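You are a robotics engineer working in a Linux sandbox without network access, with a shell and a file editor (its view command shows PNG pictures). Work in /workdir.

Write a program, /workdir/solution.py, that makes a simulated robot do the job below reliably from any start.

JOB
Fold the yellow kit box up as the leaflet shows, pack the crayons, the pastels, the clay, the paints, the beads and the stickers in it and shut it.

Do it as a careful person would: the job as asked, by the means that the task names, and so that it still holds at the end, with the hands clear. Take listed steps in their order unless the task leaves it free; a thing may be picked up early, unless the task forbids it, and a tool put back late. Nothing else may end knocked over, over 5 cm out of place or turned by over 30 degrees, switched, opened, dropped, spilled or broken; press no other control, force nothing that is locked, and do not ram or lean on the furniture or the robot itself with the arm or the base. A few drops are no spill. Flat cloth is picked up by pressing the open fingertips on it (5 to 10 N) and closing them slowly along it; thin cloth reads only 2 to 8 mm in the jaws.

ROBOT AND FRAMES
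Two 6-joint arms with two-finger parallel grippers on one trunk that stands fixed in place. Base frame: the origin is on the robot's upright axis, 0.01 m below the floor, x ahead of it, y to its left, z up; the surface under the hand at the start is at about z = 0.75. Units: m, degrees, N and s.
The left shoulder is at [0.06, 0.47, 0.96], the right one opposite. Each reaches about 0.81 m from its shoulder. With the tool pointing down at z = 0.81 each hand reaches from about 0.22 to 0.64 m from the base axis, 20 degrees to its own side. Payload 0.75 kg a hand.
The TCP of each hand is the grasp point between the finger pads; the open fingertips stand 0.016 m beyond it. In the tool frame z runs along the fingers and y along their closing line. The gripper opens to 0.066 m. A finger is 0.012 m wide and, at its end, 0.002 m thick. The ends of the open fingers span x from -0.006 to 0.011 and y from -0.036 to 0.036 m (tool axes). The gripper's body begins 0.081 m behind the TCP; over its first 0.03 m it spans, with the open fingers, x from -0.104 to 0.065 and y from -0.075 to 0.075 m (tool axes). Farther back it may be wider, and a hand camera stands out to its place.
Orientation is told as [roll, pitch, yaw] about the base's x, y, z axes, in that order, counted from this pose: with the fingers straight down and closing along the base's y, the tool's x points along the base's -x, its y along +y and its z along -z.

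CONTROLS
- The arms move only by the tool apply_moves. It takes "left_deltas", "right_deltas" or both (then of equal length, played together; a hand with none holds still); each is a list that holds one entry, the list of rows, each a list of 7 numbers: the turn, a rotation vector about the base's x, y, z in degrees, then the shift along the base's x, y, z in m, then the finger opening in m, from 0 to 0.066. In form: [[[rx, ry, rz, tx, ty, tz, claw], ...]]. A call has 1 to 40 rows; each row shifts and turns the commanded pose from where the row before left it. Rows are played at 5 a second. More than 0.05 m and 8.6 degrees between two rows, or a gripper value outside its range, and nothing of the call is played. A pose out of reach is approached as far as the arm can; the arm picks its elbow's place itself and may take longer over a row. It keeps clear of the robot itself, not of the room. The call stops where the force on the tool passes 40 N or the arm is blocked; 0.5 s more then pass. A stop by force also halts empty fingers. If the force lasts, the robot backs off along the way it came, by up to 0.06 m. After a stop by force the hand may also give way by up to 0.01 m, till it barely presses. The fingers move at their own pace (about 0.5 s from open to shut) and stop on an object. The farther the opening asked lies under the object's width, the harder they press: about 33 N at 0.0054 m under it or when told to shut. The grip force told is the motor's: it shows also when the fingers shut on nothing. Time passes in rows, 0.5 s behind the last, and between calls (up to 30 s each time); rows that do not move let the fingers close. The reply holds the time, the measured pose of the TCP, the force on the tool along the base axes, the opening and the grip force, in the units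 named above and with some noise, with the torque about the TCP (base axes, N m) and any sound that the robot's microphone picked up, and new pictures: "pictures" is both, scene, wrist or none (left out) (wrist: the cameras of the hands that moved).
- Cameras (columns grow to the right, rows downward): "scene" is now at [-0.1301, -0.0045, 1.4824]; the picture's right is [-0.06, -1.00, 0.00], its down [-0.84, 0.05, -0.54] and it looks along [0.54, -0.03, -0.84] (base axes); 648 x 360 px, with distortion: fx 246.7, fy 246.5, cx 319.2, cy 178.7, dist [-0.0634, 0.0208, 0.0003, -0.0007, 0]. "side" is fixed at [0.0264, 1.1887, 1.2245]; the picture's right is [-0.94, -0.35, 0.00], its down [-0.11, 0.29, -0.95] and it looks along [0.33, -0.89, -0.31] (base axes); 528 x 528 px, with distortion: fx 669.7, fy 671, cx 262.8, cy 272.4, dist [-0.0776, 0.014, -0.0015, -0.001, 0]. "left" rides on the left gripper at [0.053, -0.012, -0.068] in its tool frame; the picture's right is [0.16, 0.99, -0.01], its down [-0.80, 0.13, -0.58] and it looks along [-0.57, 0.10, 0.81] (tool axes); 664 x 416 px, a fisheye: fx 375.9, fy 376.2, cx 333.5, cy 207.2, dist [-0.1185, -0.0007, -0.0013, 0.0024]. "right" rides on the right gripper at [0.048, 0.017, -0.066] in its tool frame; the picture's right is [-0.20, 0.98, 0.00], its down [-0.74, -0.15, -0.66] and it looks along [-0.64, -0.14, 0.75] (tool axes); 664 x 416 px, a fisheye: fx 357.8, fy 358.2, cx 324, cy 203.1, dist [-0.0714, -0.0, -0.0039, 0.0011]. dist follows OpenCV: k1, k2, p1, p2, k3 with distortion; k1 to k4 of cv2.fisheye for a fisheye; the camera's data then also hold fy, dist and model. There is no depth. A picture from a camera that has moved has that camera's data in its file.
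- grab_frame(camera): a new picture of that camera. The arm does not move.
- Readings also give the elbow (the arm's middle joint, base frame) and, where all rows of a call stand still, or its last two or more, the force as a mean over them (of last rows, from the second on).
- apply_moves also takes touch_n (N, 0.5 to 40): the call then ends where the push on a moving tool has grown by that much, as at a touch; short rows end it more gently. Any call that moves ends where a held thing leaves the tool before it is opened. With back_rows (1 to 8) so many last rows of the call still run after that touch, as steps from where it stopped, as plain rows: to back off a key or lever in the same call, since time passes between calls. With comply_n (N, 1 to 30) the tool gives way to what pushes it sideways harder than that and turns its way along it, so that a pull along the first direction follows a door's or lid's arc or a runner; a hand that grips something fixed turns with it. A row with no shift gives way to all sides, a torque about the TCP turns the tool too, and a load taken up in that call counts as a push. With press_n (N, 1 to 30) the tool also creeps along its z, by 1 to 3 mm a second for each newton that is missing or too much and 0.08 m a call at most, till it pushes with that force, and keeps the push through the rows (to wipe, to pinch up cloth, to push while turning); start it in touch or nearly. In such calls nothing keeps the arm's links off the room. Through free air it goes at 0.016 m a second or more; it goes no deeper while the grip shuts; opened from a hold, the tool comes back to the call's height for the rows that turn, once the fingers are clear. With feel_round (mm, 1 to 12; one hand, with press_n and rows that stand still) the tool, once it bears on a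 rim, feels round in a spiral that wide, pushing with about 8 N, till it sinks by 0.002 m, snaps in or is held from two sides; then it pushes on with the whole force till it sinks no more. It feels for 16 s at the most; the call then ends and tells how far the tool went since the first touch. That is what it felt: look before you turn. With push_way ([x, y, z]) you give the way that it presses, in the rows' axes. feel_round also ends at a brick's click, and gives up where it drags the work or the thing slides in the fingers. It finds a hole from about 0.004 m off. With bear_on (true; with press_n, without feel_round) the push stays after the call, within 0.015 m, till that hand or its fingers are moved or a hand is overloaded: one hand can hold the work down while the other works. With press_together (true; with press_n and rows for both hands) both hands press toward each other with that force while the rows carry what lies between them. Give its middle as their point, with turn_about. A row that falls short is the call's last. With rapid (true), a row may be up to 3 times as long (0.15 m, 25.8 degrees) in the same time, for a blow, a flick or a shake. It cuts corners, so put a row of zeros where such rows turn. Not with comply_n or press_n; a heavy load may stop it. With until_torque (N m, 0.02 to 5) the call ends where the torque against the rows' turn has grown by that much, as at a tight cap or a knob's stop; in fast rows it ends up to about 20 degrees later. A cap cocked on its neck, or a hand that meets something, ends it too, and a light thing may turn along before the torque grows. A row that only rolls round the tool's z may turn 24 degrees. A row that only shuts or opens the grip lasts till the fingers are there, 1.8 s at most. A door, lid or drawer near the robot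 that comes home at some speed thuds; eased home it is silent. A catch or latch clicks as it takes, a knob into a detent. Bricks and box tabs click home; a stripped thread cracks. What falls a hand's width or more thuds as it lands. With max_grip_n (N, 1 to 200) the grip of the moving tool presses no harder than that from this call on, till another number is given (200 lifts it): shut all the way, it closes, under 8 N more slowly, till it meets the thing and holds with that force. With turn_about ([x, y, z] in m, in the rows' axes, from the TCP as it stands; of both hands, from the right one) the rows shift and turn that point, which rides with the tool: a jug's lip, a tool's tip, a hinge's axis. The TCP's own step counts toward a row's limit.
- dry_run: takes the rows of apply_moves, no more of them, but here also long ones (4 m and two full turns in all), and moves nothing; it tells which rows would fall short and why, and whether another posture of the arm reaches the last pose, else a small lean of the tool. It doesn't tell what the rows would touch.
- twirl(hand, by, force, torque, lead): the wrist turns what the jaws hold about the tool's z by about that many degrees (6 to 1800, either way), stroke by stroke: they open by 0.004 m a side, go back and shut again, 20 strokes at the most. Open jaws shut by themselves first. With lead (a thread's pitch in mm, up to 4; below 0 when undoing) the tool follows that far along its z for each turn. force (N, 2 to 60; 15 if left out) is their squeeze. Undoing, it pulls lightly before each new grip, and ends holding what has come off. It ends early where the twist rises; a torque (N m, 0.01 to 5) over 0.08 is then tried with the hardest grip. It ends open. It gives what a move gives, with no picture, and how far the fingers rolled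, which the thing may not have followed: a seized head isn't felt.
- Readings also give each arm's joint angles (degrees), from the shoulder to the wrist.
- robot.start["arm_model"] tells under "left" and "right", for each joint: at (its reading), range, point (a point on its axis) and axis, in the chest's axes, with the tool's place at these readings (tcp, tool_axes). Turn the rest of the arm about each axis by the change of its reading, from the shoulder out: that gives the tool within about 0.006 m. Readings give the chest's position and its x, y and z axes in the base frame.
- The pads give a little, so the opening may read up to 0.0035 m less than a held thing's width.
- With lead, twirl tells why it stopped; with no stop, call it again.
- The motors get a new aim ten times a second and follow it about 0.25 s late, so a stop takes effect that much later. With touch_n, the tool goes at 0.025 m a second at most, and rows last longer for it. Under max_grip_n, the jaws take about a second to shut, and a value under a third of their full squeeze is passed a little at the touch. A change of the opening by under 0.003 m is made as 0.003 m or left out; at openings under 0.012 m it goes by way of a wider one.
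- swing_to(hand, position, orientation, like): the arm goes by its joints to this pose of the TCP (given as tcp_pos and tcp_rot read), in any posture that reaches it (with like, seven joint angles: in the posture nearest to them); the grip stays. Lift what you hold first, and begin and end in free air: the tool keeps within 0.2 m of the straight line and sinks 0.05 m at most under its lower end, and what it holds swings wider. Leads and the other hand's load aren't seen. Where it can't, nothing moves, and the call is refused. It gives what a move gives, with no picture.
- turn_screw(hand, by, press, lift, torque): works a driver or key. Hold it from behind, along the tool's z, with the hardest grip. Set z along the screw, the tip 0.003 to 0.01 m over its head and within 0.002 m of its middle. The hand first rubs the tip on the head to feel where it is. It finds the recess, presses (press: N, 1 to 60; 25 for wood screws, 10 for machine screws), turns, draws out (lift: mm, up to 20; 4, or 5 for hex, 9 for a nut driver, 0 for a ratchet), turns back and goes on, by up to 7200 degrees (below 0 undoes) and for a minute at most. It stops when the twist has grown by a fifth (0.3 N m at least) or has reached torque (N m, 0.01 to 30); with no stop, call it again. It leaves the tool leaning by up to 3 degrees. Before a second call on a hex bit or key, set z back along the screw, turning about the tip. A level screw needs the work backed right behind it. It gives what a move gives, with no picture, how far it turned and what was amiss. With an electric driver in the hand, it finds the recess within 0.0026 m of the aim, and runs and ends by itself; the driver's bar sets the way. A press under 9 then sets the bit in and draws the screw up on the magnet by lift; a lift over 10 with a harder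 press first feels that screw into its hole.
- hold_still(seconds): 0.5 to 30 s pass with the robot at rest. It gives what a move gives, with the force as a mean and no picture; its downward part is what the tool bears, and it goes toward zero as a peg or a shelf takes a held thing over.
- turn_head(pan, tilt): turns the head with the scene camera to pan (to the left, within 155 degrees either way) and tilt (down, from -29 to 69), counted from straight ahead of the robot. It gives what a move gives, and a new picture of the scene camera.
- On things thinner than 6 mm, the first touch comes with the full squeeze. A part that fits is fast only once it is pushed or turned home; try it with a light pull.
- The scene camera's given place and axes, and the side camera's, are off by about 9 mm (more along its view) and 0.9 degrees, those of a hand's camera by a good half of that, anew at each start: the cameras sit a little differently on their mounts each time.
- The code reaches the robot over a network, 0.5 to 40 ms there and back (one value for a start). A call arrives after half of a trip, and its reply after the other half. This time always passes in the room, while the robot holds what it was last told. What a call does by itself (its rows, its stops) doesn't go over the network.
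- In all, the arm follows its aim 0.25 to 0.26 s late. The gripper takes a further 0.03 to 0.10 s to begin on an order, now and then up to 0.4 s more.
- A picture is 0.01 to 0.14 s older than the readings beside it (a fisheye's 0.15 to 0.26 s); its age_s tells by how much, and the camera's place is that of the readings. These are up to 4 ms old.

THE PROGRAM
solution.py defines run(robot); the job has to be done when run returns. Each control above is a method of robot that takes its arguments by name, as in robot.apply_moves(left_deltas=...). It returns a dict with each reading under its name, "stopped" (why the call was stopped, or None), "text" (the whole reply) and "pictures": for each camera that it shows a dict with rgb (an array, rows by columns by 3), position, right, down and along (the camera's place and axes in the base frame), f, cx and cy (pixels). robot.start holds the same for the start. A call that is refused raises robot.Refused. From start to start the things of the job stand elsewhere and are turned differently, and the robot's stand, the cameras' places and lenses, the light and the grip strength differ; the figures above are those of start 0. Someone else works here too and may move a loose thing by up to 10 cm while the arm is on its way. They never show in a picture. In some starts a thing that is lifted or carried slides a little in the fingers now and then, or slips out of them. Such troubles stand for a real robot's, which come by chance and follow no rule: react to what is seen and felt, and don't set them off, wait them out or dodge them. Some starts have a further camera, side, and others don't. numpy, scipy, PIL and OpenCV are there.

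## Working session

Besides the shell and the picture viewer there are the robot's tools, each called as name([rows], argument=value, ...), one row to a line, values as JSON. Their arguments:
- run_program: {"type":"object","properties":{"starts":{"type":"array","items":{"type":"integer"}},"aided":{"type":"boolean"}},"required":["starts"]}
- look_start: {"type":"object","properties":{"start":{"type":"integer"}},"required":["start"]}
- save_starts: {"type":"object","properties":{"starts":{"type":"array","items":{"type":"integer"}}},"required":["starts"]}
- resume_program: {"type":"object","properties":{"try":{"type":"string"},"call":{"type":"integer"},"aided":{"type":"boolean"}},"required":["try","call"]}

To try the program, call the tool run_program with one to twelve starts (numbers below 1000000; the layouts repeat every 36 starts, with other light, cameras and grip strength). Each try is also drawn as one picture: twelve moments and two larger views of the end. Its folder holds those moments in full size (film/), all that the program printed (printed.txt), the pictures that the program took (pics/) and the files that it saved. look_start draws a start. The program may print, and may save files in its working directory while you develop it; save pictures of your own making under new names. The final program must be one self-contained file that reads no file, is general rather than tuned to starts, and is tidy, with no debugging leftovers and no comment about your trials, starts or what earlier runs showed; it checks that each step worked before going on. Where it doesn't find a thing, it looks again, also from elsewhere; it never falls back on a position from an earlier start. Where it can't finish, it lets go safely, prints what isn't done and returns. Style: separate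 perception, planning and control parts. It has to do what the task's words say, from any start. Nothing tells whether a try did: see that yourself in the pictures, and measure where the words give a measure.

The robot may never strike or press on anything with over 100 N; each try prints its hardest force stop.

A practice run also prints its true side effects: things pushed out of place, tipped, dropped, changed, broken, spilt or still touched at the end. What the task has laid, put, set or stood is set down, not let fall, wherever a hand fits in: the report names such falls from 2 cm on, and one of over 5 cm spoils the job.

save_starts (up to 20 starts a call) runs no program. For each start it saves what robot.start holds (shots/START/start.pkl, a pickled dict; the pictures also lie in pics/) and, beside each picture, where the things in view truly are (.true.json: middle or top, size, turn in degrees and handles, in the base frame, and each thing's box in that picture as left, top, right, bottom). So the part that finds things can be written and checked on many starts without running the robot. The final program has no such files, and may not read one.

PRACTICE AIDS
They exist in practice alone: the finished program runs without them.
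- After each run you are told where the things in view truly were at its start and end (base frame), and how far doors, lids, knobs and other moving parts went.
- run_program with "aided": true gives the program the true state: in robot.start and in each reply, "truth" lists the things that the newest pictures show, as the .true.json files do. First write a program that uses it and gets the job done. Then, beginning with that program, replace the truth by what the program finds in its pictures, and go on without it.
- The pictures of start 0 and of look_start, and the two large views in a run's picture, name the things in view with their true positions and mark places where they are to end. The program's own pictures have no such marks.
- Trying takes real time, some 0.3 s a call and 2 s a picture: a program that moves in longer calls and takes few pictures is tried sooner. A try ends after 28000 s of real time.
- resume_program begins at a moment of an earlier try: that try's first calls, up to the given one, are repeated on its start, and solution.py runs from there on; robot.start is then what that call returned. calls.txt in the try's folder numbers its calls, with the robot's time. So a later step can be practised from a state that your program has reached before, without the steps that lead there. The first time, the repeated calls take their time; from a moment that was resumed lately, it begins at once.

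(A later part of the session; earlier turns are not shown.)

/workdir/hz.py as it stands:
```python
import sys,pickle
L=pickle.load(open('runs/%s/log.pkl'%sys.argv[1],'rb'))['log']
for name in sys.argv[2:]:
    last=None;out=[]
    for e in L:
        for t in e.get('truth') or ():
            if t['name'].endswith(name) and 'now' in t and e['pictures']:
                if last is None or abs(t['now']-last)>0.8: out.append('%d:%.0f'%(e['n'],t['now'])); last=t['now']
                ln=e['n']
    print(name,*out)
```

```bash
cd /workdir && cat src/50_plan.py
```

```text
# ======================================================================================
# Planning: reach and clearance
#
# A stroke is a dict of phases, each a list of waypoints. It begins and ends in free air.
# ======================================================================================
FAST, MEDIUM, SLOW = 0.035, 0.012, 0.005  # metres a row
Waypoint = namedtuple("Waypoint", "tip width pace load angles heading", defaults=(MEDIUM, NO_LOAD, None, None))
Plan = namedtuple("Plan", "cost hand stroke spheres make")
PARKED = {"left": DEG * np.array([-15, 5, 80, 0, 85, 0]), "right": DEG * np.array([15, 5, 80, 0, 85, 0])}
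PARKING = {hand: (q, OPEN) for hand, q in PARKED.items()}
LEAST_CLEARANCE, GOOD_CLEARANCE = 1 * MM, 18 * MM
UNMOVED = np.eye(4)


def shortfall(value, good, worst):
    """0 where a value is good, rising to 1 where it is at its worst."""
    return np.maximum((good - value) / (good - worst), 0) ** 2


def cheapest(plans):
    return min(plans, key=lambda plan: plan.cost, default=None)


def posture_cost(q):
    margins = np.minimum(q - JOINT_RANGE[0], JOINT_RANGE[1] - q) / DEG
    elbow, wrist = q[..., 2] / DEG, q[..., 4] / DEG
    cost = shortfall(margins, 25, 4).sum(-1) + 2 * shortfall(elbow, 60, 24) + shortfall(elbow, 112, 140) + shortfall(wrist, 25, 5)
    return np.where((margins.min(-1) < 4) | (elbow < 24) | (wrist < 5), np.inf, cost)


def sphere_gap(first, second):
    return np.min(cdist(first[:, :3], second[:, :3]) - first[:, 3:] - second[:, 3])


def solid_gaps(spheres, frames, halves):
    """Gaps [moment, solid, sphere]; the solids are given by their inverse poses and half sizes."""
    local = spheres[:, None, :, :3] @ frames[..., :3, :3].swapaxes(-1, -2) + frames[..., None, :3, 3]
    return np.linalg.norm(np.maximum(np.abs(local) - halves[:, None], 0), axis=-1) - spheres[:, None, :, 3]


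class Room:
    """Tells how far the arms are from everything else."""

    def __init__(self, world):
        self.world, self.known_frames = world, {}
        solids = world.solids({})
        self.names, self.halves = list(solids), np.array([solid.size / 2 for solid in solids.values()])

    def frames(self, angles):
        key = tuple((name, round(angle, 2)) for name, angle in angles.items())
        if key not in self.known_frames:
            self.known_frames[key] = np.linalg.inv([solid.pose for solid in self.world.solids(angles).values()])
        return self.known_frames[key]

    def spheres(self, hand, tips, joints, widths):
        """For each moment, spheres around the fingers, the hand and the forearm: x, y, z, radius."""
        tcps, spheres = tips @ inverse(TIP), hand_spheres(widths, self.world.mounts[hand])
        spheres[..., :3] = spheres[..., :3] @ tcps[:, :3, :3].swapaxes(1, 2) + tcps[:, None, :3, 3]
        forearm = np.full((len(tips), 6, 4), 0.038)
        forearm[..., :3] = np.linspace(tcps[:, :3, 3] - WRIST_TO_TCP * tcps[:, :3, 2],
                                       self.world.kinematics[hand].elbows(joints), 7, axis=1)[:, 1:]
        return np.concatenate([spheres, forearm], 1)

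    def clearances(self, spheres, touched=(), angles=({},), motion=UNMOVED):
        """For each moment, the least distance to the table and the things on it; the fingers may touch those named."""
        frames = np.array([self.frames(each or {}) for each in angles])
        frames[:, :len(PANELS)] = frames[:, :len(PANELS)] @ inverse(motion)
        gaps = solid_gaps(spheres, frames, self.halves)
        gaps[:, [name in touched for name in self.names], :FINGER_SPHERES] = np.inf
        heights = spheres[..., 2] - spheres[..., 3] - self.world.table
        return np.minimum(gaps.min((1, 2)), heights[:, FINGER_SPHERES if touched else 0:].min(1))

    def lifted(self, hand, q, height, slant=0.3):
        """Joints at which the hand has risen and drawn back a little toward its shoulder."""
        tip = self.world.tip(hand, q)
        back = unit((self.world.kinematics[hand].shoulder - tip[:3, 3]) * [1, 1, 0])
        higher = self.world.joints_for(hand, pose(height * (Z + slant * back)) @ tip, q)
        return q if posture_cost(higher) == np.inf else higher

    def route(self, starts, goals):
        """Stations (joints and opening for both hands) of a clear way through free air."""
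        ways = {}
        for hand in HANDS:
            (first, opening), (last, width) = starts[hand], goals.get(hand, starts[hand])
            ways[hand] = [[first, first, last, last], [first, last, last, last], [first, first, first, last]]
            for height in (0.04, 0.1):
                up, over = self.lifted(hand, first, height), self.lifted(hand, last, height)
                ways[hand] += [[first, up, over, last]]
            ways[hand] += [[first, up, PARKED[hand], last], [first, PARKED[hand], over, last]]
            ways[hand] = [self.trace(hand, list(zip(way, (opening, opening, width, width))))
                          for way in ways[hand][:None if hand in goals else 1]]
        options = []
        for left, right in itertools.product(*ways.values()):
            gaps = np.array([sphere_gap(a, b) for a, b in zip(left.spheres, right.spheres)])
            options.append((left.cost + right.cost + 30 * max(min(gaps[0], gaps[-1], 0.03) - gaps.min(), 0), left, right))
        _, left, right = min(options, key=lambda option: option[0])
        return [dict(zip(HANDS, stations)) for stations in zip(left.stroke[1:], right.stroke[1:])]

    def trace(self, hand, stations):
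        states = np.array([np.r_[q, width] for q, width in stations])
        length = np.abs(np.diff(states, axis=0)).max(1).sum()
        states = np.concatenate(np.linspace(states[:-1], states[1:], 12, axis=1))
        spheres = self.spheres(hand, np.array([self.world.tip(hand, q) for q in states[:, :6]]), states[:, :6], states[:, 6])
        gaps = self.clearances(spheres)
        return Plan(0.05 * length + 50 * max(min(gaps[0], gaps[-1], 0.025) - gaps.min(), 0), hand, stations, spheres, None)


def key_waypoints(stroke):
    """The waypoints of a stroke without those that hardly differ from the one before."""
    kept = []
    for phase in stroke.values():
        for point in phase:
            least = 0.004 if point is phase[-1] else 0.02
            if not kept or np.linalg.norm((point.tip - kept[-1].tip) * [0.06, 0.06, 0.06, 1]) > least:
                kept.append(point)
    return kept


class Options:
    """The ways in which one hand might do a stroke: one for each combination of the choices."""

    def __init__(self, world, hand, make, choices, touched=(), margin=0.0):
        self.world, self.hand, self.touched, self.margin, self.room = world, hand, touched, margin, Room(world)
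        makers = [partial(make, world, hand, **dict(zip(choices, values))) for values in itertools.product(*choices.values())]
        drafts = [Plan((maker.keywords.get("lean", 0) / 55) ** 2, hand, maker(), None, maker) for maker in makers]
        self.drafts = [draft for draft in drafts if draft.stroke]
        self.waypoints = [key_waypoints(draft.stroke) for draft in self.drafts]
        self.tips = np.array([point.tip for points in self.waypoints for point in points]).reshape(-1, 4, 4)
        self.firsts = np.cumsum([0] + [len(points) for points in self.waypoints])[:-1]

    def reach(self, motion):
        """The joints at all waypoints and the cost of each way's postures, were the box moved by `motion`."""
        joints = self.world.joints_for(self.hand, motion @ self.tips)
        jumps = np.abs(joints - np.roll(joints, 1, 0)).max(1) > 100 * DEG
        jumps[self.firsts] = False
        costs = np.maximum.reduceat(np.where(jumps, np.inf, posture_cost(joints)), self.firsts)
        return joints, costs + [draft.cost for draft in self.drafts]

    def plans(self, motion=UNMOVED):
        """The ways that are within reach and clear of everything else, the best first."""
        joints, costs = self.reach(motion)
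        found = []
        for draft, points, first, cost in zip(self.drafts, self.waypoints, self.firsts, costs):
            if cost == np.inf or not all(within(self.world.table_outline, (motion @ point.tip)[:3, 3], 0.045)
                                         for point in draft.stroke.get("land", ())):
                continue
            part = slice(first, first + len(points))
            spheres = self.room.spheres(self.hand, motion @ self.tips[part], joints[part], [point.width for point in points])
            clearance = self.room.clearances(spheres, self.touched, [point.angles for point in points], motion).min() - self.margin
            if clearance > LEAST_CLEARANCE:
                cost += 3 * shortfall(clearance, GOOD_CLEARANCE, 0) + 0.02 * np.abs(joints[first] - PARKED[self.hand]).sum()
                found.append(draft._replace(cost=cost, spheres=spheres.reshape(-1, 4)))
        return sorted(found, key=lambda plan: plan.cost)


def strain(world, worker, holder):
    """How nearly the working hand turns or tips the box under the holding one."""
    hold = holder.stroke.get("hold", holder.stroke["approach"])[0]
    if not hold.load[2] < -1:
        return 0
    levers, forces = np.array([(point.tip[:3, 3] - hold.tip[:3, 3], point.load[:3]) for phase in worker.stroke.values()
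                               for point in phase]).transpose(1, 0, 2)
    forces[:, 2] = np.maximum(forces[:, 2], 0)
    torques = cross(levers, forces)
    bearing = transform(inverse(world.box), hold.tip[:3, 3] + cross(Z, torques) / (forces[:, 2:] + hold.load[2]))
    return (np.abs(torques[:, 2]).max() / 0.8) ** 2 + shortfall(np.abs(bearing[:, 0]).max(), 0.05, 0.11)


Team = namedtuple("Team", "cost step worker holder")
NO_TEAM = Team(np.inf, None, None, None)


def best_team(world, pairings, motion=UNMOVED):
    """The best plans for a working and a holding hand that keep clear of each other.

    Each pairing is a step with the Options of both hands.
    """
    best = NO_TEAM
    for step, working, holding in pairings:
        workers = working.plans(motion)
        holders = holding.plans(motion) if workers else []
        for worker in workers:
            for holder in holders:
                if worker.cost + holder.cost >= best.cost - 0.3:
                    break
                if sphere_gap(worker.spheres[::7], holder.spheres) > 8 * MM:
                    gap = sphere_gap(worker.spheres, holder.spheres)
                    cost = worker.cost + holder.cost + 3 * shortfall(gap, 35 * MM, 8 * MM)
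                    if gap > 8 * MM and cost < best.cost:
                        best = cheapest([best, Team(cost + strain(world, worker, holder), step, worker, holder)])
    return best
```

```bash
cd /workdir && ls runs/078_start146 runs/078_start146/pics runs/078_start146/film | head -70; python3 hz.py 078_start146 "right side" | tail -20
```

```text
runs/078_start146:
calls.txt
film
film.png
log.pkl
pics
printed.txt
say.txt
solution.py

runs/078_start146/film:
00_0s.png
01_15s.png
02_37s.png
03_69s.png
04_99s.png
05_119s.png
06_136s.png
07_153s.png
08_186s.png
09_225s.png
10_256s.png
11_280s.png

runs/078_start146/pics:
000_left.json
000_left.png
000_right.json
000_right.png
000_scene.json
000_scene.png
000_side.json
000_side.png
001_left.json
001_left.png
002_right.json
002_right.png
003_left.json
003_left.png
004_right.json
004_right.png
006_scene.json
006_scene.png
008_scene.json
008_scene.png
011_left.json
011_left.png
013_left.json
013_left.png
016_left.json
016_left.png
018_left.json
018_left.png
021_left.json
021_left.png
024_left.json
024_left.png
026_left.json
026_left.png
029_right.json
029_right.png
031_right.json
031_right.png
034_right.json
034_right.png
036_right.json
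036_right.png
039_right.json
039_right.png
041_right.json
right side 0:0 103:86
```

```bash
cd /workdir && cat src/65_watch.py; cat src/45_estimate.py
```

```text
# ======================================================================================
# Control: looking
# ======================================================================================
CALIBRATION_VIEWS = 7
PLATE_POINTS = np.array(list(itertools.product(np.linspace(0, 0.16, 8), np.linspace(-0.35, 0.35, 20), [0.83])))


class Watcher:
    """Takes the cameras to where they see what is needed and keeps the world up to date."""

    def __init__(self, arms):
        self.arms, self.world, self.robot = arms, arms.world, arms.robot
        self.packed = set()
        self.cameras = {view.camera: View(view.camera, view.lens, view.joints, {view.camera: AJAR}) for view in arms.look(*HANDS)}

    def go(self, stations, rest=0):
        try:
            self.arms.swing(stations, rest)
        except Failure:
            self.arms.back_off()
            self.arms.swing(stations, rest)

    def overview(self, pan=0):
        self.go(PARKING)
        return self.arms.views(self.robot.turn_head(pan=pan, tilt=52))[0]

    def note_things(self, view):
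        """Updates the things around the box; tells which packs were seen."""
        seen = find_packs(view, self.world, [name for name in PACKS if name not in self.packed])
        self.world.things.update(seen)
        return seen

    def look_from(self, *plans):
        self.go(self.arms.first_stations(*plans), rest=3)
        return self.arms.look(*(plan.hand for plan in plans))

    def survey(self, expected=None, before=None, busy=None):
        """Finds the box anew, first from the head and then with the hands, of which one may be busy.

        `expected` holds the degrees to which creases have gone; where that is in doubt, `before` holds their former angles.
        """
        world, expected = self.world, {name: angle * DEG for name, angle in (expected or {}).items()}
        changes = {name: angle - before[name] for name, angle in expected.items() if before}
        world.expect(expected)
        state, scene = world.state.copy(), self.arms.look("scene")[0] if busy else self.overview()
        locate_box(world, changes, scene)
        self.note_things(scene)
        plans = plan_survey(world, self.cameras, changes, {busy: self.arms.servos[busy].q} if busy else {})
        views = self.look_from(*plans) if plans else []
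        world.state = state
        R.say('agreeing', locate_box(world, changes, scene, *views))
        return views

    def inspect(self, name, near):
        """A pack as the hands' cameras show it near a place, or None."""
        world, best, pack = self.world, -1, near
        for plan in itertools.islice(plan_views(world, near.pose[:3, 3]), 3):
            self.go({other(plan.hand): PARKING[other(plan.hand)]})
            view, = self.look_from(plan)
            found = find_pack_near(view, world, name, near)
            best, pack = max((best, pack), (plainness(view, world, name, found), found), key=lambda entry: entry[0])
            if best > 0.62:
                break
        return pack

    def search(self, name):
        """Finds a pack on the table, looking to both sides if need be, or else on the box."""
        for pan in (0, 30, -30):
            if name in self.note_things(self.overview(pan)):
                return self.inspect(name, self.world.things[name]) or self.note_things(self.overview(pan)).get(name)
            for view in self.survey() if pan == 0 else ():
                pack = find_pack_near(view, self.world, name)
                if pack:
                    return self.inspect(name, pack)
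        return None

    def recheck(self, name, laid):
        """Finds a pack that has been laid down. One that shows nowhere is too like the card, and lies as it was laid."""
        return self.inspect(name, laid) or self.search(name) or laid

    def calibration_postures(self, hand):
        """Postures as unlike each other as can be, from all of which the hand sees the flat blank."""
        targets = {"left": (-0.08, 0.03), "right": (0.05, 0.22)}[hand]
        choices = dict(target=[y * Y for y in targets], distance=(0.22, 0.3), lean=(10, 25, 40),
                       bearing=range(-120, 121, 40), spin=range(-150, 151, 60))
        tips = np.array([plan.stroke["approach"][0].tip for plan in Options(self.world, hand, viewing, choices, margin=0.04).plans()
                         if plan.cost < 1.8])
        options = self.world.joints_for(hand, tips[(tips @ self.world.mounts[hand])[:, 2, 2] < -0.65])
        chosen = [options[0]]
        while len(chosen) < CALIBRATION_VIEWS:
            chosen.append(options[np.argmax(cdist(options, chosen, "seuclidean", V=options.var(0)).min(1))])
        return sorted(chosen, key=lambda q: q[5])

    def calibrate(self):
        """Finds the flat box and, by it, the errors of the arms and the cameras.

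        The grey base plate gives the head camera's colour cast, and the table that of the others.
        """
        world = self.world
        for view in self.arms.views(self.robot.start):
            if view.camera in HANDS:
                given = inverse(world.kinematics[view.camera].read_tcp(self.robot.start)) @ view.given_pose
                world.mounts[view.camera] = fit_mount(view, given)
        world.casts["scene"] = typical_colour([self.overview()], PLATE_POINTS)
        for pan in (0, 25, -25):
            scene = self.overview(pan)
            score, x, y, yaw = search_blank(scene, scene.given_pose)
            if score > 0.5:
                break
        else:
            raise Failure("the flat box is not to be seen")
        world.state[world.slots["box"]] = 0, 0, yaw, x, y, TABLE_GUESS
        self.note_room(scene)
        table = transform(world.box, (EDGE_POINTS + 0.05 * EDGE_OUTWARDS)[BLANK_RIM])
        table, views = table[sample(scene.mask("table"), scene.project(scene.given_pose, table)) > 0.9], [scene]
        for hand in HANDS:
            taken = []
            for q in self.calibration_postures(hand):
                self.go({**PARKING, hand: (q, OPEN)}, rest=3)
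                taken += self.arms.look(hand)
            world.casts[hand] = typical_colour(taken, table) / typical_colour([scene], table)
            views += [view.balanced(world.casts[hand]) for view in taken]
        guesses = [align_to_blank(view, inverse(world.box) @ world.eye(view)) for view in views]
        agreeing = world.refine(views, match_outline, (4, 4, 4, 8, 5, 3, 3), guesses)
        R.say('agreeing', agreeing)
        self.note_room(scene)

    def note_room(self, view):
        world, eye = self.world, self.world.eye(view)
        world.table_outline, leaflet = find_table(view, eye, world.table), find_leaflet(view, eye, world.table)
        if leaflet:
            world.things["leaflet"] = leaflet
        self.note_things(view)


# ======================================================================================
# Perception: where the arms, the cameras and the box truly are
# ======================================================================================
TABLE_GUESS = 0.745
CELL = 0.004
PLAN = np.mgrid[0:1:CELL, -0.8:0.8:CELL].transpose(1, 2, 0)


class World:
    """Joint estimate, with covariance, of the arms' errors, the cameras' errors and the box's state."""

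    SPREADS = {
        **{f"{hand} joints": DEG * np.array([1, 1, 1, 2.5, 2.5, 2.5]) for hand in HANDS},
        **{f"{hand} base": np.repeat([0.4 * DEG, 3 * MM], 3) for hand in HANDS},
        **{f"{hand} camera": np.repeat([0.2 * DEG, 0.2 * MM], 3) for hand in HANDS},
        "scene camera": np.array([0.7 * DEG] * 3 + [6 * MM, 6 * MM, 14 * MM]),
        "box": np.array([0.02 * DEG, 0.02 * DEG, 3 * DEG, 20 * MM, 20 * MM, 12 * MM]),
        "hinges": np.full(len(HINGES), 0.01 * DEG),
    }
    VIEW_SPREAD = np.repeat([0.12 * DEG, 0.5 * MM], 3)

    def __init__(self, kinematics):
        self.kinematics, self.mounts, self.things, self.slots = kinematics, {}, {}, {}
        self.casts = {}
        self.locked = []  # creases that cannot move any more
        self.table_outline = np.array([[0, -1, 0], [1, -1, 0], [1, 1, 0], [0, 1, 0]])
        size = 0
        for name, spread in self.SPREADS.items():
            self.slots[name] = np.arange(size, size + len(spread))
            size += len(spread)
        self.state = np.zeros(size)
        self.covariance = np.diag(np.concatenate(list(self.SPREADS.values())) ** 2)

    def part(self, name):
        return self.state[self.slots[name]]

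    @property
    def box(self):
        roll, pitch, yaw, *position = self.part("box")
        return pose(position, rotation(Z * yaw) @ rotation([roll, pitch, 0]))

    @property
    def angles(self):
        return dict(zip(HINGES, self.part("hinges")))

    @property
    def table(self):
        return self.part("box")[5]

    def expect(self, angles):
        for name, angle in angles.items():
            self.state[self.slots["hinges"][HINGES.index(name)]] = angle

    def solids(self, angles):
        """The box's panels, with some of its angles changed, and the other things on the table."""
        box, frames = self.box, panel_frames({**self.angles, **angles})
        return {**{name: Solid(box @ frames[name] @ flat.pose, flat.size) for name, flat in FLAT_SOLIDS.items()},
                **self.things, "base plate": BASE_PLATE}

    def base(self, hand):
        shoulder = pose(self.kinematics[hand].shoulder)
        return shoulder @ small_pose(self.part(hand + " base")) @ inverse(shoulder)

    def tip(self, hand, q):
        """True pose of the fingertips at the given joint readings."""
        return self.base(hand) @ self.kinematics[hand].forward(q + self.part(hand + " joints")) @ TIP

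    def joints_for(self, hand, tip, near=None):
        """The joint readings at which the fingertips truly have this pose."""
        return self.kinematics[hand].solve(inverse(self.base(hand)) @ tip @ inverse(TIP), near) - self.part(hand + " joints")

    def eye(self, view):
        if view.camera not in HANDS:
            return view.given_pose @ small_pose(self.part("scene camera"))
        return (self.tip(view.camera, view.joints[view.camera]) @ small_pose(self.part(view.camera + " camera"))
                @ inverse(TIP) @ self.mounts[view.camera])

    def panel_poses(self):
        return self.box @ np.array(list(panel_frames(self.angles).values()))

    def edge_points(self):
        frames = self.panel_poses()[EDGE_OWNERS]
        return np.einsum("nij,nj->ni", frames[:, :3, :3], EDGE_POINTS) + frames[:, :3, 3]

    def move_box(self, motion):
        box = motion @ self.box
        self.state[self.slots["box"][2:5]] = np.arctan2(box[1, 0], box[0, 0]), box[0, 3], box[1, 3]

    def twists(self, measure, slots):
        """How the poses that `measure` returns move with each state variable, as 4x4 rates."""
        back = np.linalg.inv(measure())
        rates = []
        for slot in slots:
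            self.state[slot] += 1e-6
            rates.append((measure() @ back - np.eye(4)) / 1e-6)
            self.state[slot] -= 1e-6
        return np.array(rates)

    def camera_slots(self, view):
        kinds = ("joints", "base", "camera") if view.camera in HANDS else ("camera",)
        return np.concatenate([self.slots[f"{view.camera} {kind}"] for kind in kinds])

    def refine(self, views, match, reaches, guesses=None):
        """Fits the state to the box's edges in the views; returns the number of edge points that agree."""
        size = len(self.state)
        start, slack = self.state.copy(), np.zeros((len(views), 6))
        prior = np.diag(np.r_[np.zeros(size), np.tile(self.VIEW_SPREAD, len(views)) ** -2.0])
        prior[:size, :size] = np.linalg.inv(self.covariance)
        box_slots = np.r_[self.slots["box"], self.slots["hinges"]]
        for round_number, reach in enumerate(reaches):
            information = prior.copy()
            pull = prior @ np.r_[start - self.state, -slack.ravel()]
            poses, box_rates, agreeing = self.panel_poses(), self.twists(self.panel_poses, box_slots), []
            for number, view in enumerate(views):
                eye = self.eye(view) @ small_pose(slack[number])
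                guessed = guesses is not None and round_number < len(reaches) // 2
                points, owners, seen, normals = match(view, self.box @ guesses[number] if guessed else eye, poses, reach)
                pixels = view.project(eye, points)
                errors = np.sum((seen - pixels) * normals, 1)
                gradient = np.stack([np.sum((view.project(eye, points + 1e-5 * axis) - pixels) * normals, 1)
                                     for axis in (X, Y, Z)], 1) / 1e-5
                full = np.c_[points, np.ones(len(points))]
                slopes = np.zeros((len(points), len(pull)))
                slopes[:, box_slots] = np.einsum("ni,knij,nj->nk", gradient, box_rates[:, owners, :3], full)
                slots = self.camera_slots(view)
                eye_rates = self.twists(lambda: self.eye(view), slots)
                slopes[:, slots] = -np.einsum("ni,kij,nj->nk", gradient, eye_rates[:, :3], full)
                slopes[:, size + 6 * number:size + 6 * number + 6] = -np.c_[
                    cross(points - eye[:3, 3], gradient) @ eye[:3, :3], gradient @ eye[:3, :3]]
                scale = 50 if guessed else reach / 3
                weighted = slopes.T / (1 + (errors / scale) ** 2)
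                information += weighted @ slopes
                pull += weighted @ errors
                agreeing.append(int(np.sum(np.abs(errors) < 1.2)))
            step = np.linalg.solve(information, pull)
            self.state += step[:size]
            slack += step[size:].reshape(-1, 6)
        self.covariance = np.linalg.inv(information)[:size, :size]
        return agreeing


def match_outline(view, eye, poses, reach):
    """Finds the cut edges where the card shows against the table."""
    frames = poses[EDGE_OWNERS]
    points = np.einsum("nij,nj->ni", frames[:, :3, :3], EDGE_POINTS) + frames[:, :3, 3]
    outwards = np.einsum("nij,nj->ni", frames[:, :3, :3], EDGE_OUTWARDS)
    faces, sight = frames[:, :3, 2], eye[:3, 3] - points
    towards = np.sign(np.sum(faces * sight, 1)) * np.where(np.sum(outwards * sight, 1) > 0, -0.2, 0.5)
    points = points + faces * CARD * towards[:, None]
    pixels, normals = view.edge_pixels(eye, points, cross(faces, outwards), outwards)
    profiles = Profiles(pixels, normals, reach)
    card, table = profiles.flanks(view.yellowness)
    inside, outside = profiles.flanks(view.brightness)
    allowed = ((card > 0.14) & (table < 0.06) & (inside > 45) & (outside > 40)
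               & (outside > 0.45 * inside) & (inside > 0.55 * outside))
    found, offsets = profiles.peak(-profiles.slope(view.warmth), allowed)
    found &= BLANK_RIM
    return points[found], EDGE_OWNERS[found], (pixels + normals * offsets[:, None])[found], normals[found]


def card_evidence(view, blur):
    """+1 where the picture shows card, -1 where it shows something else that is lit, else 0."""
    evidence = np.where(view.brightness > 45, np.where(view.yellowness > 0.14, 1, -1), 0)
    return cv2.GaussianBlur(evidence.astype(np.float32), (0, 0), blur)


def outline_probes():
    """Points just inside and just outside the flat blank, and the evidence expected at them."""
    points, outwards = EDGE_POINTS[BLANK_RIM][::4], EDGE_OUTWARDS[BLANK_RIM][::4]
    return np.r_[points - 0.01 * outwards, points + 0.01 * outwards], np.repeat([1.0, -1.0], len(points))


def plan_pixels(view, eye, height):
    """Where the cells of a level plan of the table show in a picture."""
    return view.project(eye, np.dstack([PLAN, np.full(PLAN.shape[:2], height)]))


def search_plan(plan, probes, expected, yaws):
    """Where a pattern of probes best finds what it expects: (score, x, y, yaw)."""
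    best = (-np.inf,)
    for yaw in DEG * np.array(yaws):
        kernel = np.zeros((201, 201), np.float32)
        cells = np.round((probes @ rotation(Z * yaw).T)[:, :2] / CELL).astype(int) + 100
        np.add.at(kernel, tuple(cells.T), expected / len(expected))
        scores = cv2.filter2D(plan, -1, kernel, borderType=cv2.BORDER_CONSTANT)
        best = max(best, (scores.max(), *PLAN[np.unravel_index(np.argmax(scores), scores.shape)], yaw))
    return best


def search_blank(view, eye):
    """Rough place of the flat blank on the table: (score, x, y, yaw)."""
    plan = sample(card_evidence(view, 1), plan_pixels(view, eye, TABLE_GUESS))
    return search_plan(plan, *outline_probes(), range(0, 360, 2))


def align_to_blank(view, eye):
    """A camera's pose in the frame of the flat blank, from a guess that may be degrees off."""
    probes, expected = outline_probes()
    turns = DEG * np.mgrid[-12:13, -12:13, -8:9:2].reshape(3, -1).T
    pixels = view.pixels(transform(inverse(eye), probes) @ Rotation.from_rotvec(turns).as_matrix())
    eye = eye @ pose(axes=rotation(turns[np.argmax(sample(card_evidence(view, 3), pixels) @ expected)]))
    flat = np.tile(np.eye(4), (len(PANELS), 1, 1))
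    damping = np.diag(np.repeat([1 * DEG, 5 * MM], 3) ** -2.0)
    for reach in (16, 16, 12, 12, 8, 8, 5, 3):
        points, _, seen, normals = match_outline(view, eye, flat, reach)
        pixels = view.project(eye, points)
        errors = np.sum((seen - pixels) * normals, 1)
        slopes = np.stack([np.sum((view.project(eye @ small_pose(step), points) - pixels) * normals, 1)
                           for step in 1e-6 * np.eye(6)], 1) / 1e-6
        weighted = slopes.T / (1 + (2 * errors / reach) ** 2)
        eye = eye @ small_pose(np.linalg.solve(weighted @ slopes + damping, weighted @ errors))
    return eye
```

```bash
cd /workdir && cat src/40_vision.py; cat src/46_locate.py; ls runs/078_start146/pics/*.png | tail -12
```

```text
# ======================================================================================
# Perception: pictures
# ======================================================================================
Pack = namedtuple("Pack", "size hue saturation")
PACKS = {"crayons": Pack(MM * np.array([87, 51.5, 18]), 5, 0.68), "pastels": Pack(MM * np.array([75, 43, 19]), 214, 0.62),
         "clay": Pack(MM * np.array([70, 36, 21]), 128, 0.56), "paints": Pack(MM * np.array([62, 32, 18]), 27, 0.7),
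         "beads": Pack(MM * np.array([48, 36, 21]), 333, 0.42), "stickers": Pack(MM * np.array([52, 40, 16]), 272, 0.42)}
COLOURS = [*PACKS, "table", "card", "grey", "dark"]


def tint(hue, saturation):
    return saturation * np.exp(1j * DEG * hue)


def muted(chroma):
    """Strong colours differ by their hue alone; their saturation changes with the gloss."""
    return chroma / np.maximum(np.abs(chroma) / 0.62, 1)


class View:
    """One picture with its lens and the state of the arms when it was taken; `cast` is the camera's colour cast."""

    def __init__(self, camera, picture, joints, widths, cast=1):
        self.camera, self.lens, self.joints, self.widths = camera, picture, joints, widths
        self.rgb = cv2.GaussianBlur(np.float32(np.divide(picture["rgb"], cast)), (0, 0), 0.8)
        self.brightness = self.rgb.mean(2)
        self.warmth = self.rgb[..., 0] - self.rgb[..., 2]
        self.yellowness = self.warmth / (3 * self.brightness + 30)
        left, _, right = np.linalg.svd(np.stack([picture[axis] for axis in ("right", "down", "along")], 1))
        self.given_pose = pose(picture["position"], left @ right)

    def balanced(self, cast):
        return View(self.camera, self.lens, self.joints, self.widths, cast)

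    @cached_property
    def chroma(self):
        """Each pixel's saturation and hue as one complex number."""
        hue, saturation, _ = cv2.split(cv2.cvtColor(self.rgb / 255, cv2.COLOR_RGB2HSV))
        return tint(hue, saturation)

    @cached_property
    def tints(self):
        """The chroma of each of COLOURS in this picture's light."""
        hue, saturation = np.angle(self.chroma, deg=True) % 360, np.abs(self.chroma)

        def typical(first, last, least, default):
            chosen = (hue > first) & (hue < last) & (saturation > least) & (self.brightness > 55)
            return (np.median(hue[chosen]), np.median(saturation[chosen])) if chosen.mean() > 0.01 else default

        table, card = typical(140, 245, 0.13, (200, 0.3)), typical(34, 65, 0.45, (44, 0.68))
        tints = {name: tint(pack.hue, pack.saturation) for name, pack in PACKS.items()}
        tints.update(table=tint(table[0], min(table[1], 0.48)), card=tint(*card), grey=0)
        tints.update(pastels=tint(214, max(0.58, abs(tints["table"]) + 0.26)), paints=tint(card[0] - 15, card[1]))
        return tints

    @cached_property
    def labels(self):
        """For each pixel, the number of the nearest of COLOURS."""
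        nearest = np.argmin([np.abs(muted(self.chroma) - muted(each)) for each in self.tints.values()], 0)
        return np.where(self.rgb.max(2) > 33, nearest, COLOURS.index("dark"))

    def mask(self, *colours):
        return np.isin(self.labels, [COLOURS.index(colour) for colour in colours]).astype(np.float32)

    @cached_property
    def white(self):
        table = self.brightness[self.mask("table") > 0]
        return self.mask("grey") * (self.brightness > 0.8 * np.median(np.r_[table, 255]))

    @cached_property
    def backdrop(self):
        """+1 where the picture shows card, -1 where it shows the table or the leaflet."""
        paper = cv2.morphologyEx(cv2.morphologyEx(self.white, cv2.MORPH_OPEN, np.ones((3, 3))), cv2.MORPH_CLOSE, np.ones((21, 21)))
        return np.where(paper * (self.camera not in HANDS), -1, (self.yellowness > 0.12) - self.mask("table"))

    def pixels(self, local):
        """Where points given in the camera's frame show in the picture."""
        k = self.lens["dist"]
        if self.lens["model"] == "fisheye":
            radius = np.hypot(local[..., 0], local[..., 1]) + 1e-12
            angle = np.minimum(np.arctan2(radius, local[..., 2]), 1.5)
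            square = angle ** 2
            scale = angle * (1 + square * (k[0] + square * (k[1] + square * (k[2] + square * k[3])))) / radius
            x, y = local[..., 0] * scale, local[..., 1] * scale
        else:
            depth = np.maximum(local[..., 2], 1e-3)
            a, b = local[..., 0] / depth, local[..., 1] / depth
            square = np.minimum(a * a + b * b, 4)
            scale = 1 + square * (k[0] + square * (k[1] + square * k[4]))
            x = a * scale + 2 * k[2] * a * b + k[3] * (square + 2 * a * a)
            y = b * scale + k[2] * (square + 2 * b * b) + 2 * k[3] * a * b
        return np.stack([self.lens["f"] * x + self.lens["cx"], self.lens["fy"] * y + self.lens["cy"]], -1)

    def project(self, eye, points):
        return self.pixels((points - eye[:3, 3]) @ eye[:3, :3])

    def silhouette(self, eye, *bodies):
        """Mask of what convex bodies, each given by its corners, cover in the picture."""
        mask = np.zeros(self.brightness.shape, np.uint8)
        for body in bodies:
            cv2.fillConvexPoly(mask, cv2.convexHull(np.round(self.project(eye, body)).astype(np.int32)), 1)
        return mask > 0

    def hidden(self, mount):
        """Mask of the fingers in the picture of their own camera."""
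        width = self.widths[self.camera]
        blade = np.concatenate([finger_section(height, width) for height in np.arange(0, 0.061, 0.01)])
        root = np.array(list(itertools.product((-0.02, 0.022), width / 2 + np.linspace(0, 0.034, 4), (-0.042, -0.07))))
        return self.silhouette(mount, blade, root, blade * [1, -1, 1], root * [1, -1, 1])

    def cover(self, eye, outlines, shrink=1):
        """Mask of what flat shapes, each given by closely spaced points, cover in the picture."""
        mask = np.zeros(self.brightness[::shrink, ::shrink].shape, np.uint8)
        pixels = np.round(16 / shrink * self.project(eye, np.concatenate(outlines))).astype(np.int32)
        for outline in np.split(pixels, np.cumsum([len(outline) for outline in outlines])[:-1]):
            cv2.fillPoly(mask, [outline], 1, shift=4)
        return mask

    def edge_pixels(self, eye, points, tangents, outwards):
        """Pixels of points on an edge, and the edge's outward normals in the picture."""
        pixels = self.project(eye, points)
        along = self.project(eye, points + MM * tangents) - pixels
        normals = unit(along[..., ::-1] * [1, -1])
        facing = np.sum((self.project(eye, points + MM * outwards) - pixels) * normals, -1, keepdims=True)
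        return pixels, normals * np.where(facing < 0, -1, 1)


def sample(image, pixels):
    grid = np.asarray(pixels, np.float32)
    if grid.ndim == 2:
        return sample(image, grid[:, None])[:, 0]
    if not grid.size:
        return np.zeros(grid.shape[:2] + image.shape[2:], image.dtype)
    return cv2.remap(image, grid, None, cv2.INTER_LINEAR, borderValue=0)


def typical_colour(views, points):
    """The proportions of red, green and blue that some pictures mostly show at some points."""
    colours = np.concatenate([sample(view.rgb, view.project(view.given_pose, points)) for view in views])
    lit = np.r_[colours[colours.min(1) > 25], np.ones((1, 3))]
    return np.median(lit / lit.mean(1, keepdims=True), 0)


class Profiles:
    """Short lines across an expected edge, sampled every half pixel."""

    def __init__(self, pixels, normals, reach):
        steps = np.arange(-reach - 3, reach + 3.1, 0.5)
        self.offsets = steps[6:-6]
        self.grid = pixels[:, None] + normals[:, None] * steps[None, :, None]

    def flanks(self, image):
        values = sample(image, self.grid)
        return values[:, :-12], values[:, 12:]

    def slope(self, image):
        values = sample(image, self.grid)
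        return values[:, 8:-4] - values[:, 4:-8]

    def peak(self, strength, allowed):
        """Which lines have an allowed peak, and its offset in pixels."""
        rows = np.arange(len(strength))
        best = np.clip(np.argmax(strength * allowed, 1), 1, strength.shape[1] - 2)
        before, top, after = (strength[rows, best + shift] for shift in (-1, 0, 1))
        found = allowed[rows, best] & (top >= before) & (top >= after) & (top > 0)
        return found, self.offsets[best] + 0.25 * (before - after) / np.minimum(before - 2 * top + after, -1e-6)


def finger_edges(width):
    """The fingers' outline as the hand's own camera sees it: points, tangents, outward directions."""
    sections = np.array([finger_section(height, width) for height in np.arange(0.002, 0.04, 0.0015)])
    end = np.linspace([-0.001, width / 2, 0.016], [0.005, width / 2, 0.016], 12)
    points, tangents, outwards = [end], [np.tile(X, (12, 1))], [np.tile(Z, (12, 1))]
    for corner in (0, 2):
        points.append(sections[:, corner])
        tangents.append(unit(np.gradient(sections[:, corner], axis=0)))
        outwards.append(unit(sections[:, corner] - sections.mean(1)))
    return [np.concatenate(part + [half * [1, -1, 1] for half in part]) for part in (points, tangents, outwards)]


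def fit_mount(view, mount):
    """Corrects a hand camera's pose in the tool frame by the outline of the open fingers."""
    edges = finger_edges(view.widths[view.camera])
    value = view.rgb.max(2)
    _, normals = view.edge_pixels(mount, *edges)
    shifts = MM * np.mgrid[-12:13, -12:13, -24:25:3].reshape(3, -1).T
    pixels = view.pixels(transform(inverse(mount), edges[0][::3]) - shifts[:, None])
    soft = cv2.GaussianBlur(np.log(value + 20), (0, 0), 2)
    contrast = sample(soft, pixels + 4 * normals[::3]) - sample(soft, pixels - 4 * normals[::3])
    twist = np.r_[0, 0, 0, shifts[np.argmax(contrast.sum(1))]]
    prior = np.diag(np.repeat([0.3 * DEG, 10 * MM], 3) ** -2.0)
    for reach in (10, 6, 4, 3, 3):
        pixels, normals = view.edge_pixels(mount @ small_pose(twist), *edges)
        profiles = Profiles(pixels, normals, reach)
        inside, outside = profiles.flanks(value)
        found, offsets = profiles.peak(profiles.slope(value), (inside < 0.6 * outside) & (inside < 90))
        slopes = np.stack([np.sum((view.project(mount @ small_pose(twist + step), edges[0]) - pixels) * normals, 1)
                           for step in 1e-6 * np.eye(6)], 1) / 1e-6
        weighted = slopes.T * found / np.hypot(1, 4 * offsets / reach)
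        twist += np.linalg.solve(weighted @ slopes + prior, weighted @ (offsets * found) - prior @ twist)
    return mount @ small_pose(twist)


# ======================================================================================
# Perception: the box while it is being folded
# ======================================================================================
SHRINK = 2


def box_mask(view, eye, points, shrink=1):
    """What the panels, given by their edge points, cover in a picture."""
    return view.cover(eye, np.split(points, np.flatnonzero(np.diff(EDGE_OWNERS)) + 1), shrink)


def open_table(view, eye, world, shrink, height=0):
    """Mask of the table, taken higher by `height`, without what the fingers hide from their own camera."""
    rim = np.concatenate(np.linspace(world.table_outline, np.roll(world.table_outline, -1, 0), 20, axis=1))
    hidden = view.hidden(world.mounts[view.camera])[::shrink, ::shrink] if view.camera in HANDS else False
    return view.cover(eye, [rim, rim + height * Z], shrink) > hidden


def rival_states(world, changes):
    """The box's edge points as they are expected and in states that might be mistaken for that."""
    expected, hinges, rivals = world.state, world.slots["hinges"], []
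    units, change = np.eye(len(expected)), np.array([changes.get(name, 0) for name in HINGES])
    for step in (0, *units[world.slots["box"][2:5]] * [[2 * DEG], [5 * MM], [5 * MM]], -change @ units[hinges],
                 *8 * DEG * units[hinges[np.abs(change) > 12 * DEG]].repeat(2, 0)):
        world.state = expected + step
        rivals.append(world.edge_points())
    world.state = expected
    return rivals


def telling_pixels(view, eye, world, rivals):
    """For each rival state, in how many pixels it would differ from the first in a picture from `eye`."""
    masks = np.array([box_mask(view, eye, points, 4) for points in rivals])
    return np.sum((masks[1:] != masks[0]) & open_table(view, eye, world, 4), (1, 2))


def match_silhouette(view, eye, poses, reach):
    """Finds the edges and creases at which the folded box shows against the table."""
    frames = poses[EDGE_OWNERS]
    points = np.einsum("nij,nj->ni", frames[:, :3, :3], EDGE_POINTS) + frames[:, :3, 3]
    outwards, faces = np.einsum("nij,nj->ni", frames[:, :3, :3], EDGE_OUTWARDS), frames[:, :3, 2]
    covered = box_mask(view, eye, points)
    pixels, normals = view.edge_pixels(eye, points, cross(faces, outwards), outwards)
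    facing = np.sign(np.sum((view.project(eye, points + MM * faces) - pixels) * normals, 1))
    points = points + CARD / 2 * facing[:, None] * faces
    pixels = view.project(eye, points)
    profiles = Profiles(pixels, normals, reach)
    card, table = profiles.flanks(view.backdrop)
    found, offsets = profiles.peak(profiles.slope(view.rgb[..., 2]), (card > 0.5) & (table < -0.5))
    found &= sample(covered, pixels[:, None] + normals[:, None] * [[2], [4], [reach + 3]]).max(1) == 0
    return points[found], EDGE_OWNERS[found], (pixels + normals * offsets[:, None])[found], normals[found]


def locate_box(world, changes, scene, *close):
    """Updates the box's place and its creases. They may have gone any part of the way that `changes` tells."""
    views = [scene, *close]
    eyes = [world.eye(view) for view in views]
    backdrops = [view.backdrop[::SHRINK, ::SHRINK] * open_table(view, eye, world, SHRINK) for view, eye in zip(views, eyes)]
    backdrops[0] *= 1 + 2 * len(close)
    expected, change = world.state, np.zeros(len(world.state))
    change[world.slots["hinges"]] = [changes.get(name, 0) for name in HINGES]

    def overlap(state):
        if np.any((np.abs(state - expected + change / 2) > np.abs(change) / 2 + 25 * DEG)[world.slots["hinges"]]):
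            return -np.inf
        world.state = state
        points, surprise = world.edge_points(), np.linalg.norm((state - expected)[world.slots["hinges"]]) / DEG
        return sum(np.vdot(backdrop, box_mask(view, eye, points, SHRINK))
                   for view, eye, backdrop in zip(views, eyes, backdrops)) - 1.5 * surprise

    def climb(state, sizes):
        for size in MM * np.array(sizes):
            for _ in range(12):
                start, state = state, max([state, *(state + size * strides), *(state - size * strides)], key=overlap)
                if state is start:
                    break
        return state

    place, units = world.slots["box"][2:5], np.eye(len(expected))
    strides = np.r_[units[place] * [[5], [1], [1]], [8 * change]]
    best = max(expected + np.outer(np.arange(-1, 0.25, 0.1), change), key=overlap)
    best = max((climb(guess, (32, 16, 8, 4)) for guess in np.unique([best, expected, expected - change], axis=0)), key=overlap)
    for slot in np.flatnonzero(np.abs(change) > 5 * DEG):
        best = max(best + np.outer(np.arange(-24, 19, 6) * DEG, units[slot]), key=overlap)
    best = climb(best, (4, 2))
    world.state = best
    spreads = np.full(len(best), 1e-6)
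    spreads[place] = 3 * DEG, 10 * MM, 10 * MM
    spreads[world.slots["hinges"]] += [2 * DEG * (abs(angle) > 3 * DEG and name not in world.locked) for name, angle in world.angles.items()]
    world.covariance = np.diag((spreads + 0.1 * np.abs(change)) ** 2)
    return world.refine(close or views, match_silhouette, (8, 6, 4, 3, 3))


runs/078_start146/pics/039_right.png
runs/078_start146/pics/041_right.png
runs/078_start146/pics/044_right.png
runs/078_start146/pics/081_scene.png
runs/078_start146/pics/084_left.png
runs/078_start146/pics/085_right.png
runs/078_start146/pics/124_scene.png
runs/078_start146/pics/126_left.png
runs/078_start146/pics/127_right.png
runs/078_start146/pics/147_scene.png
runs/078_start146/pics/149_left.png
runs/078_start146/pics/150_right.png
```

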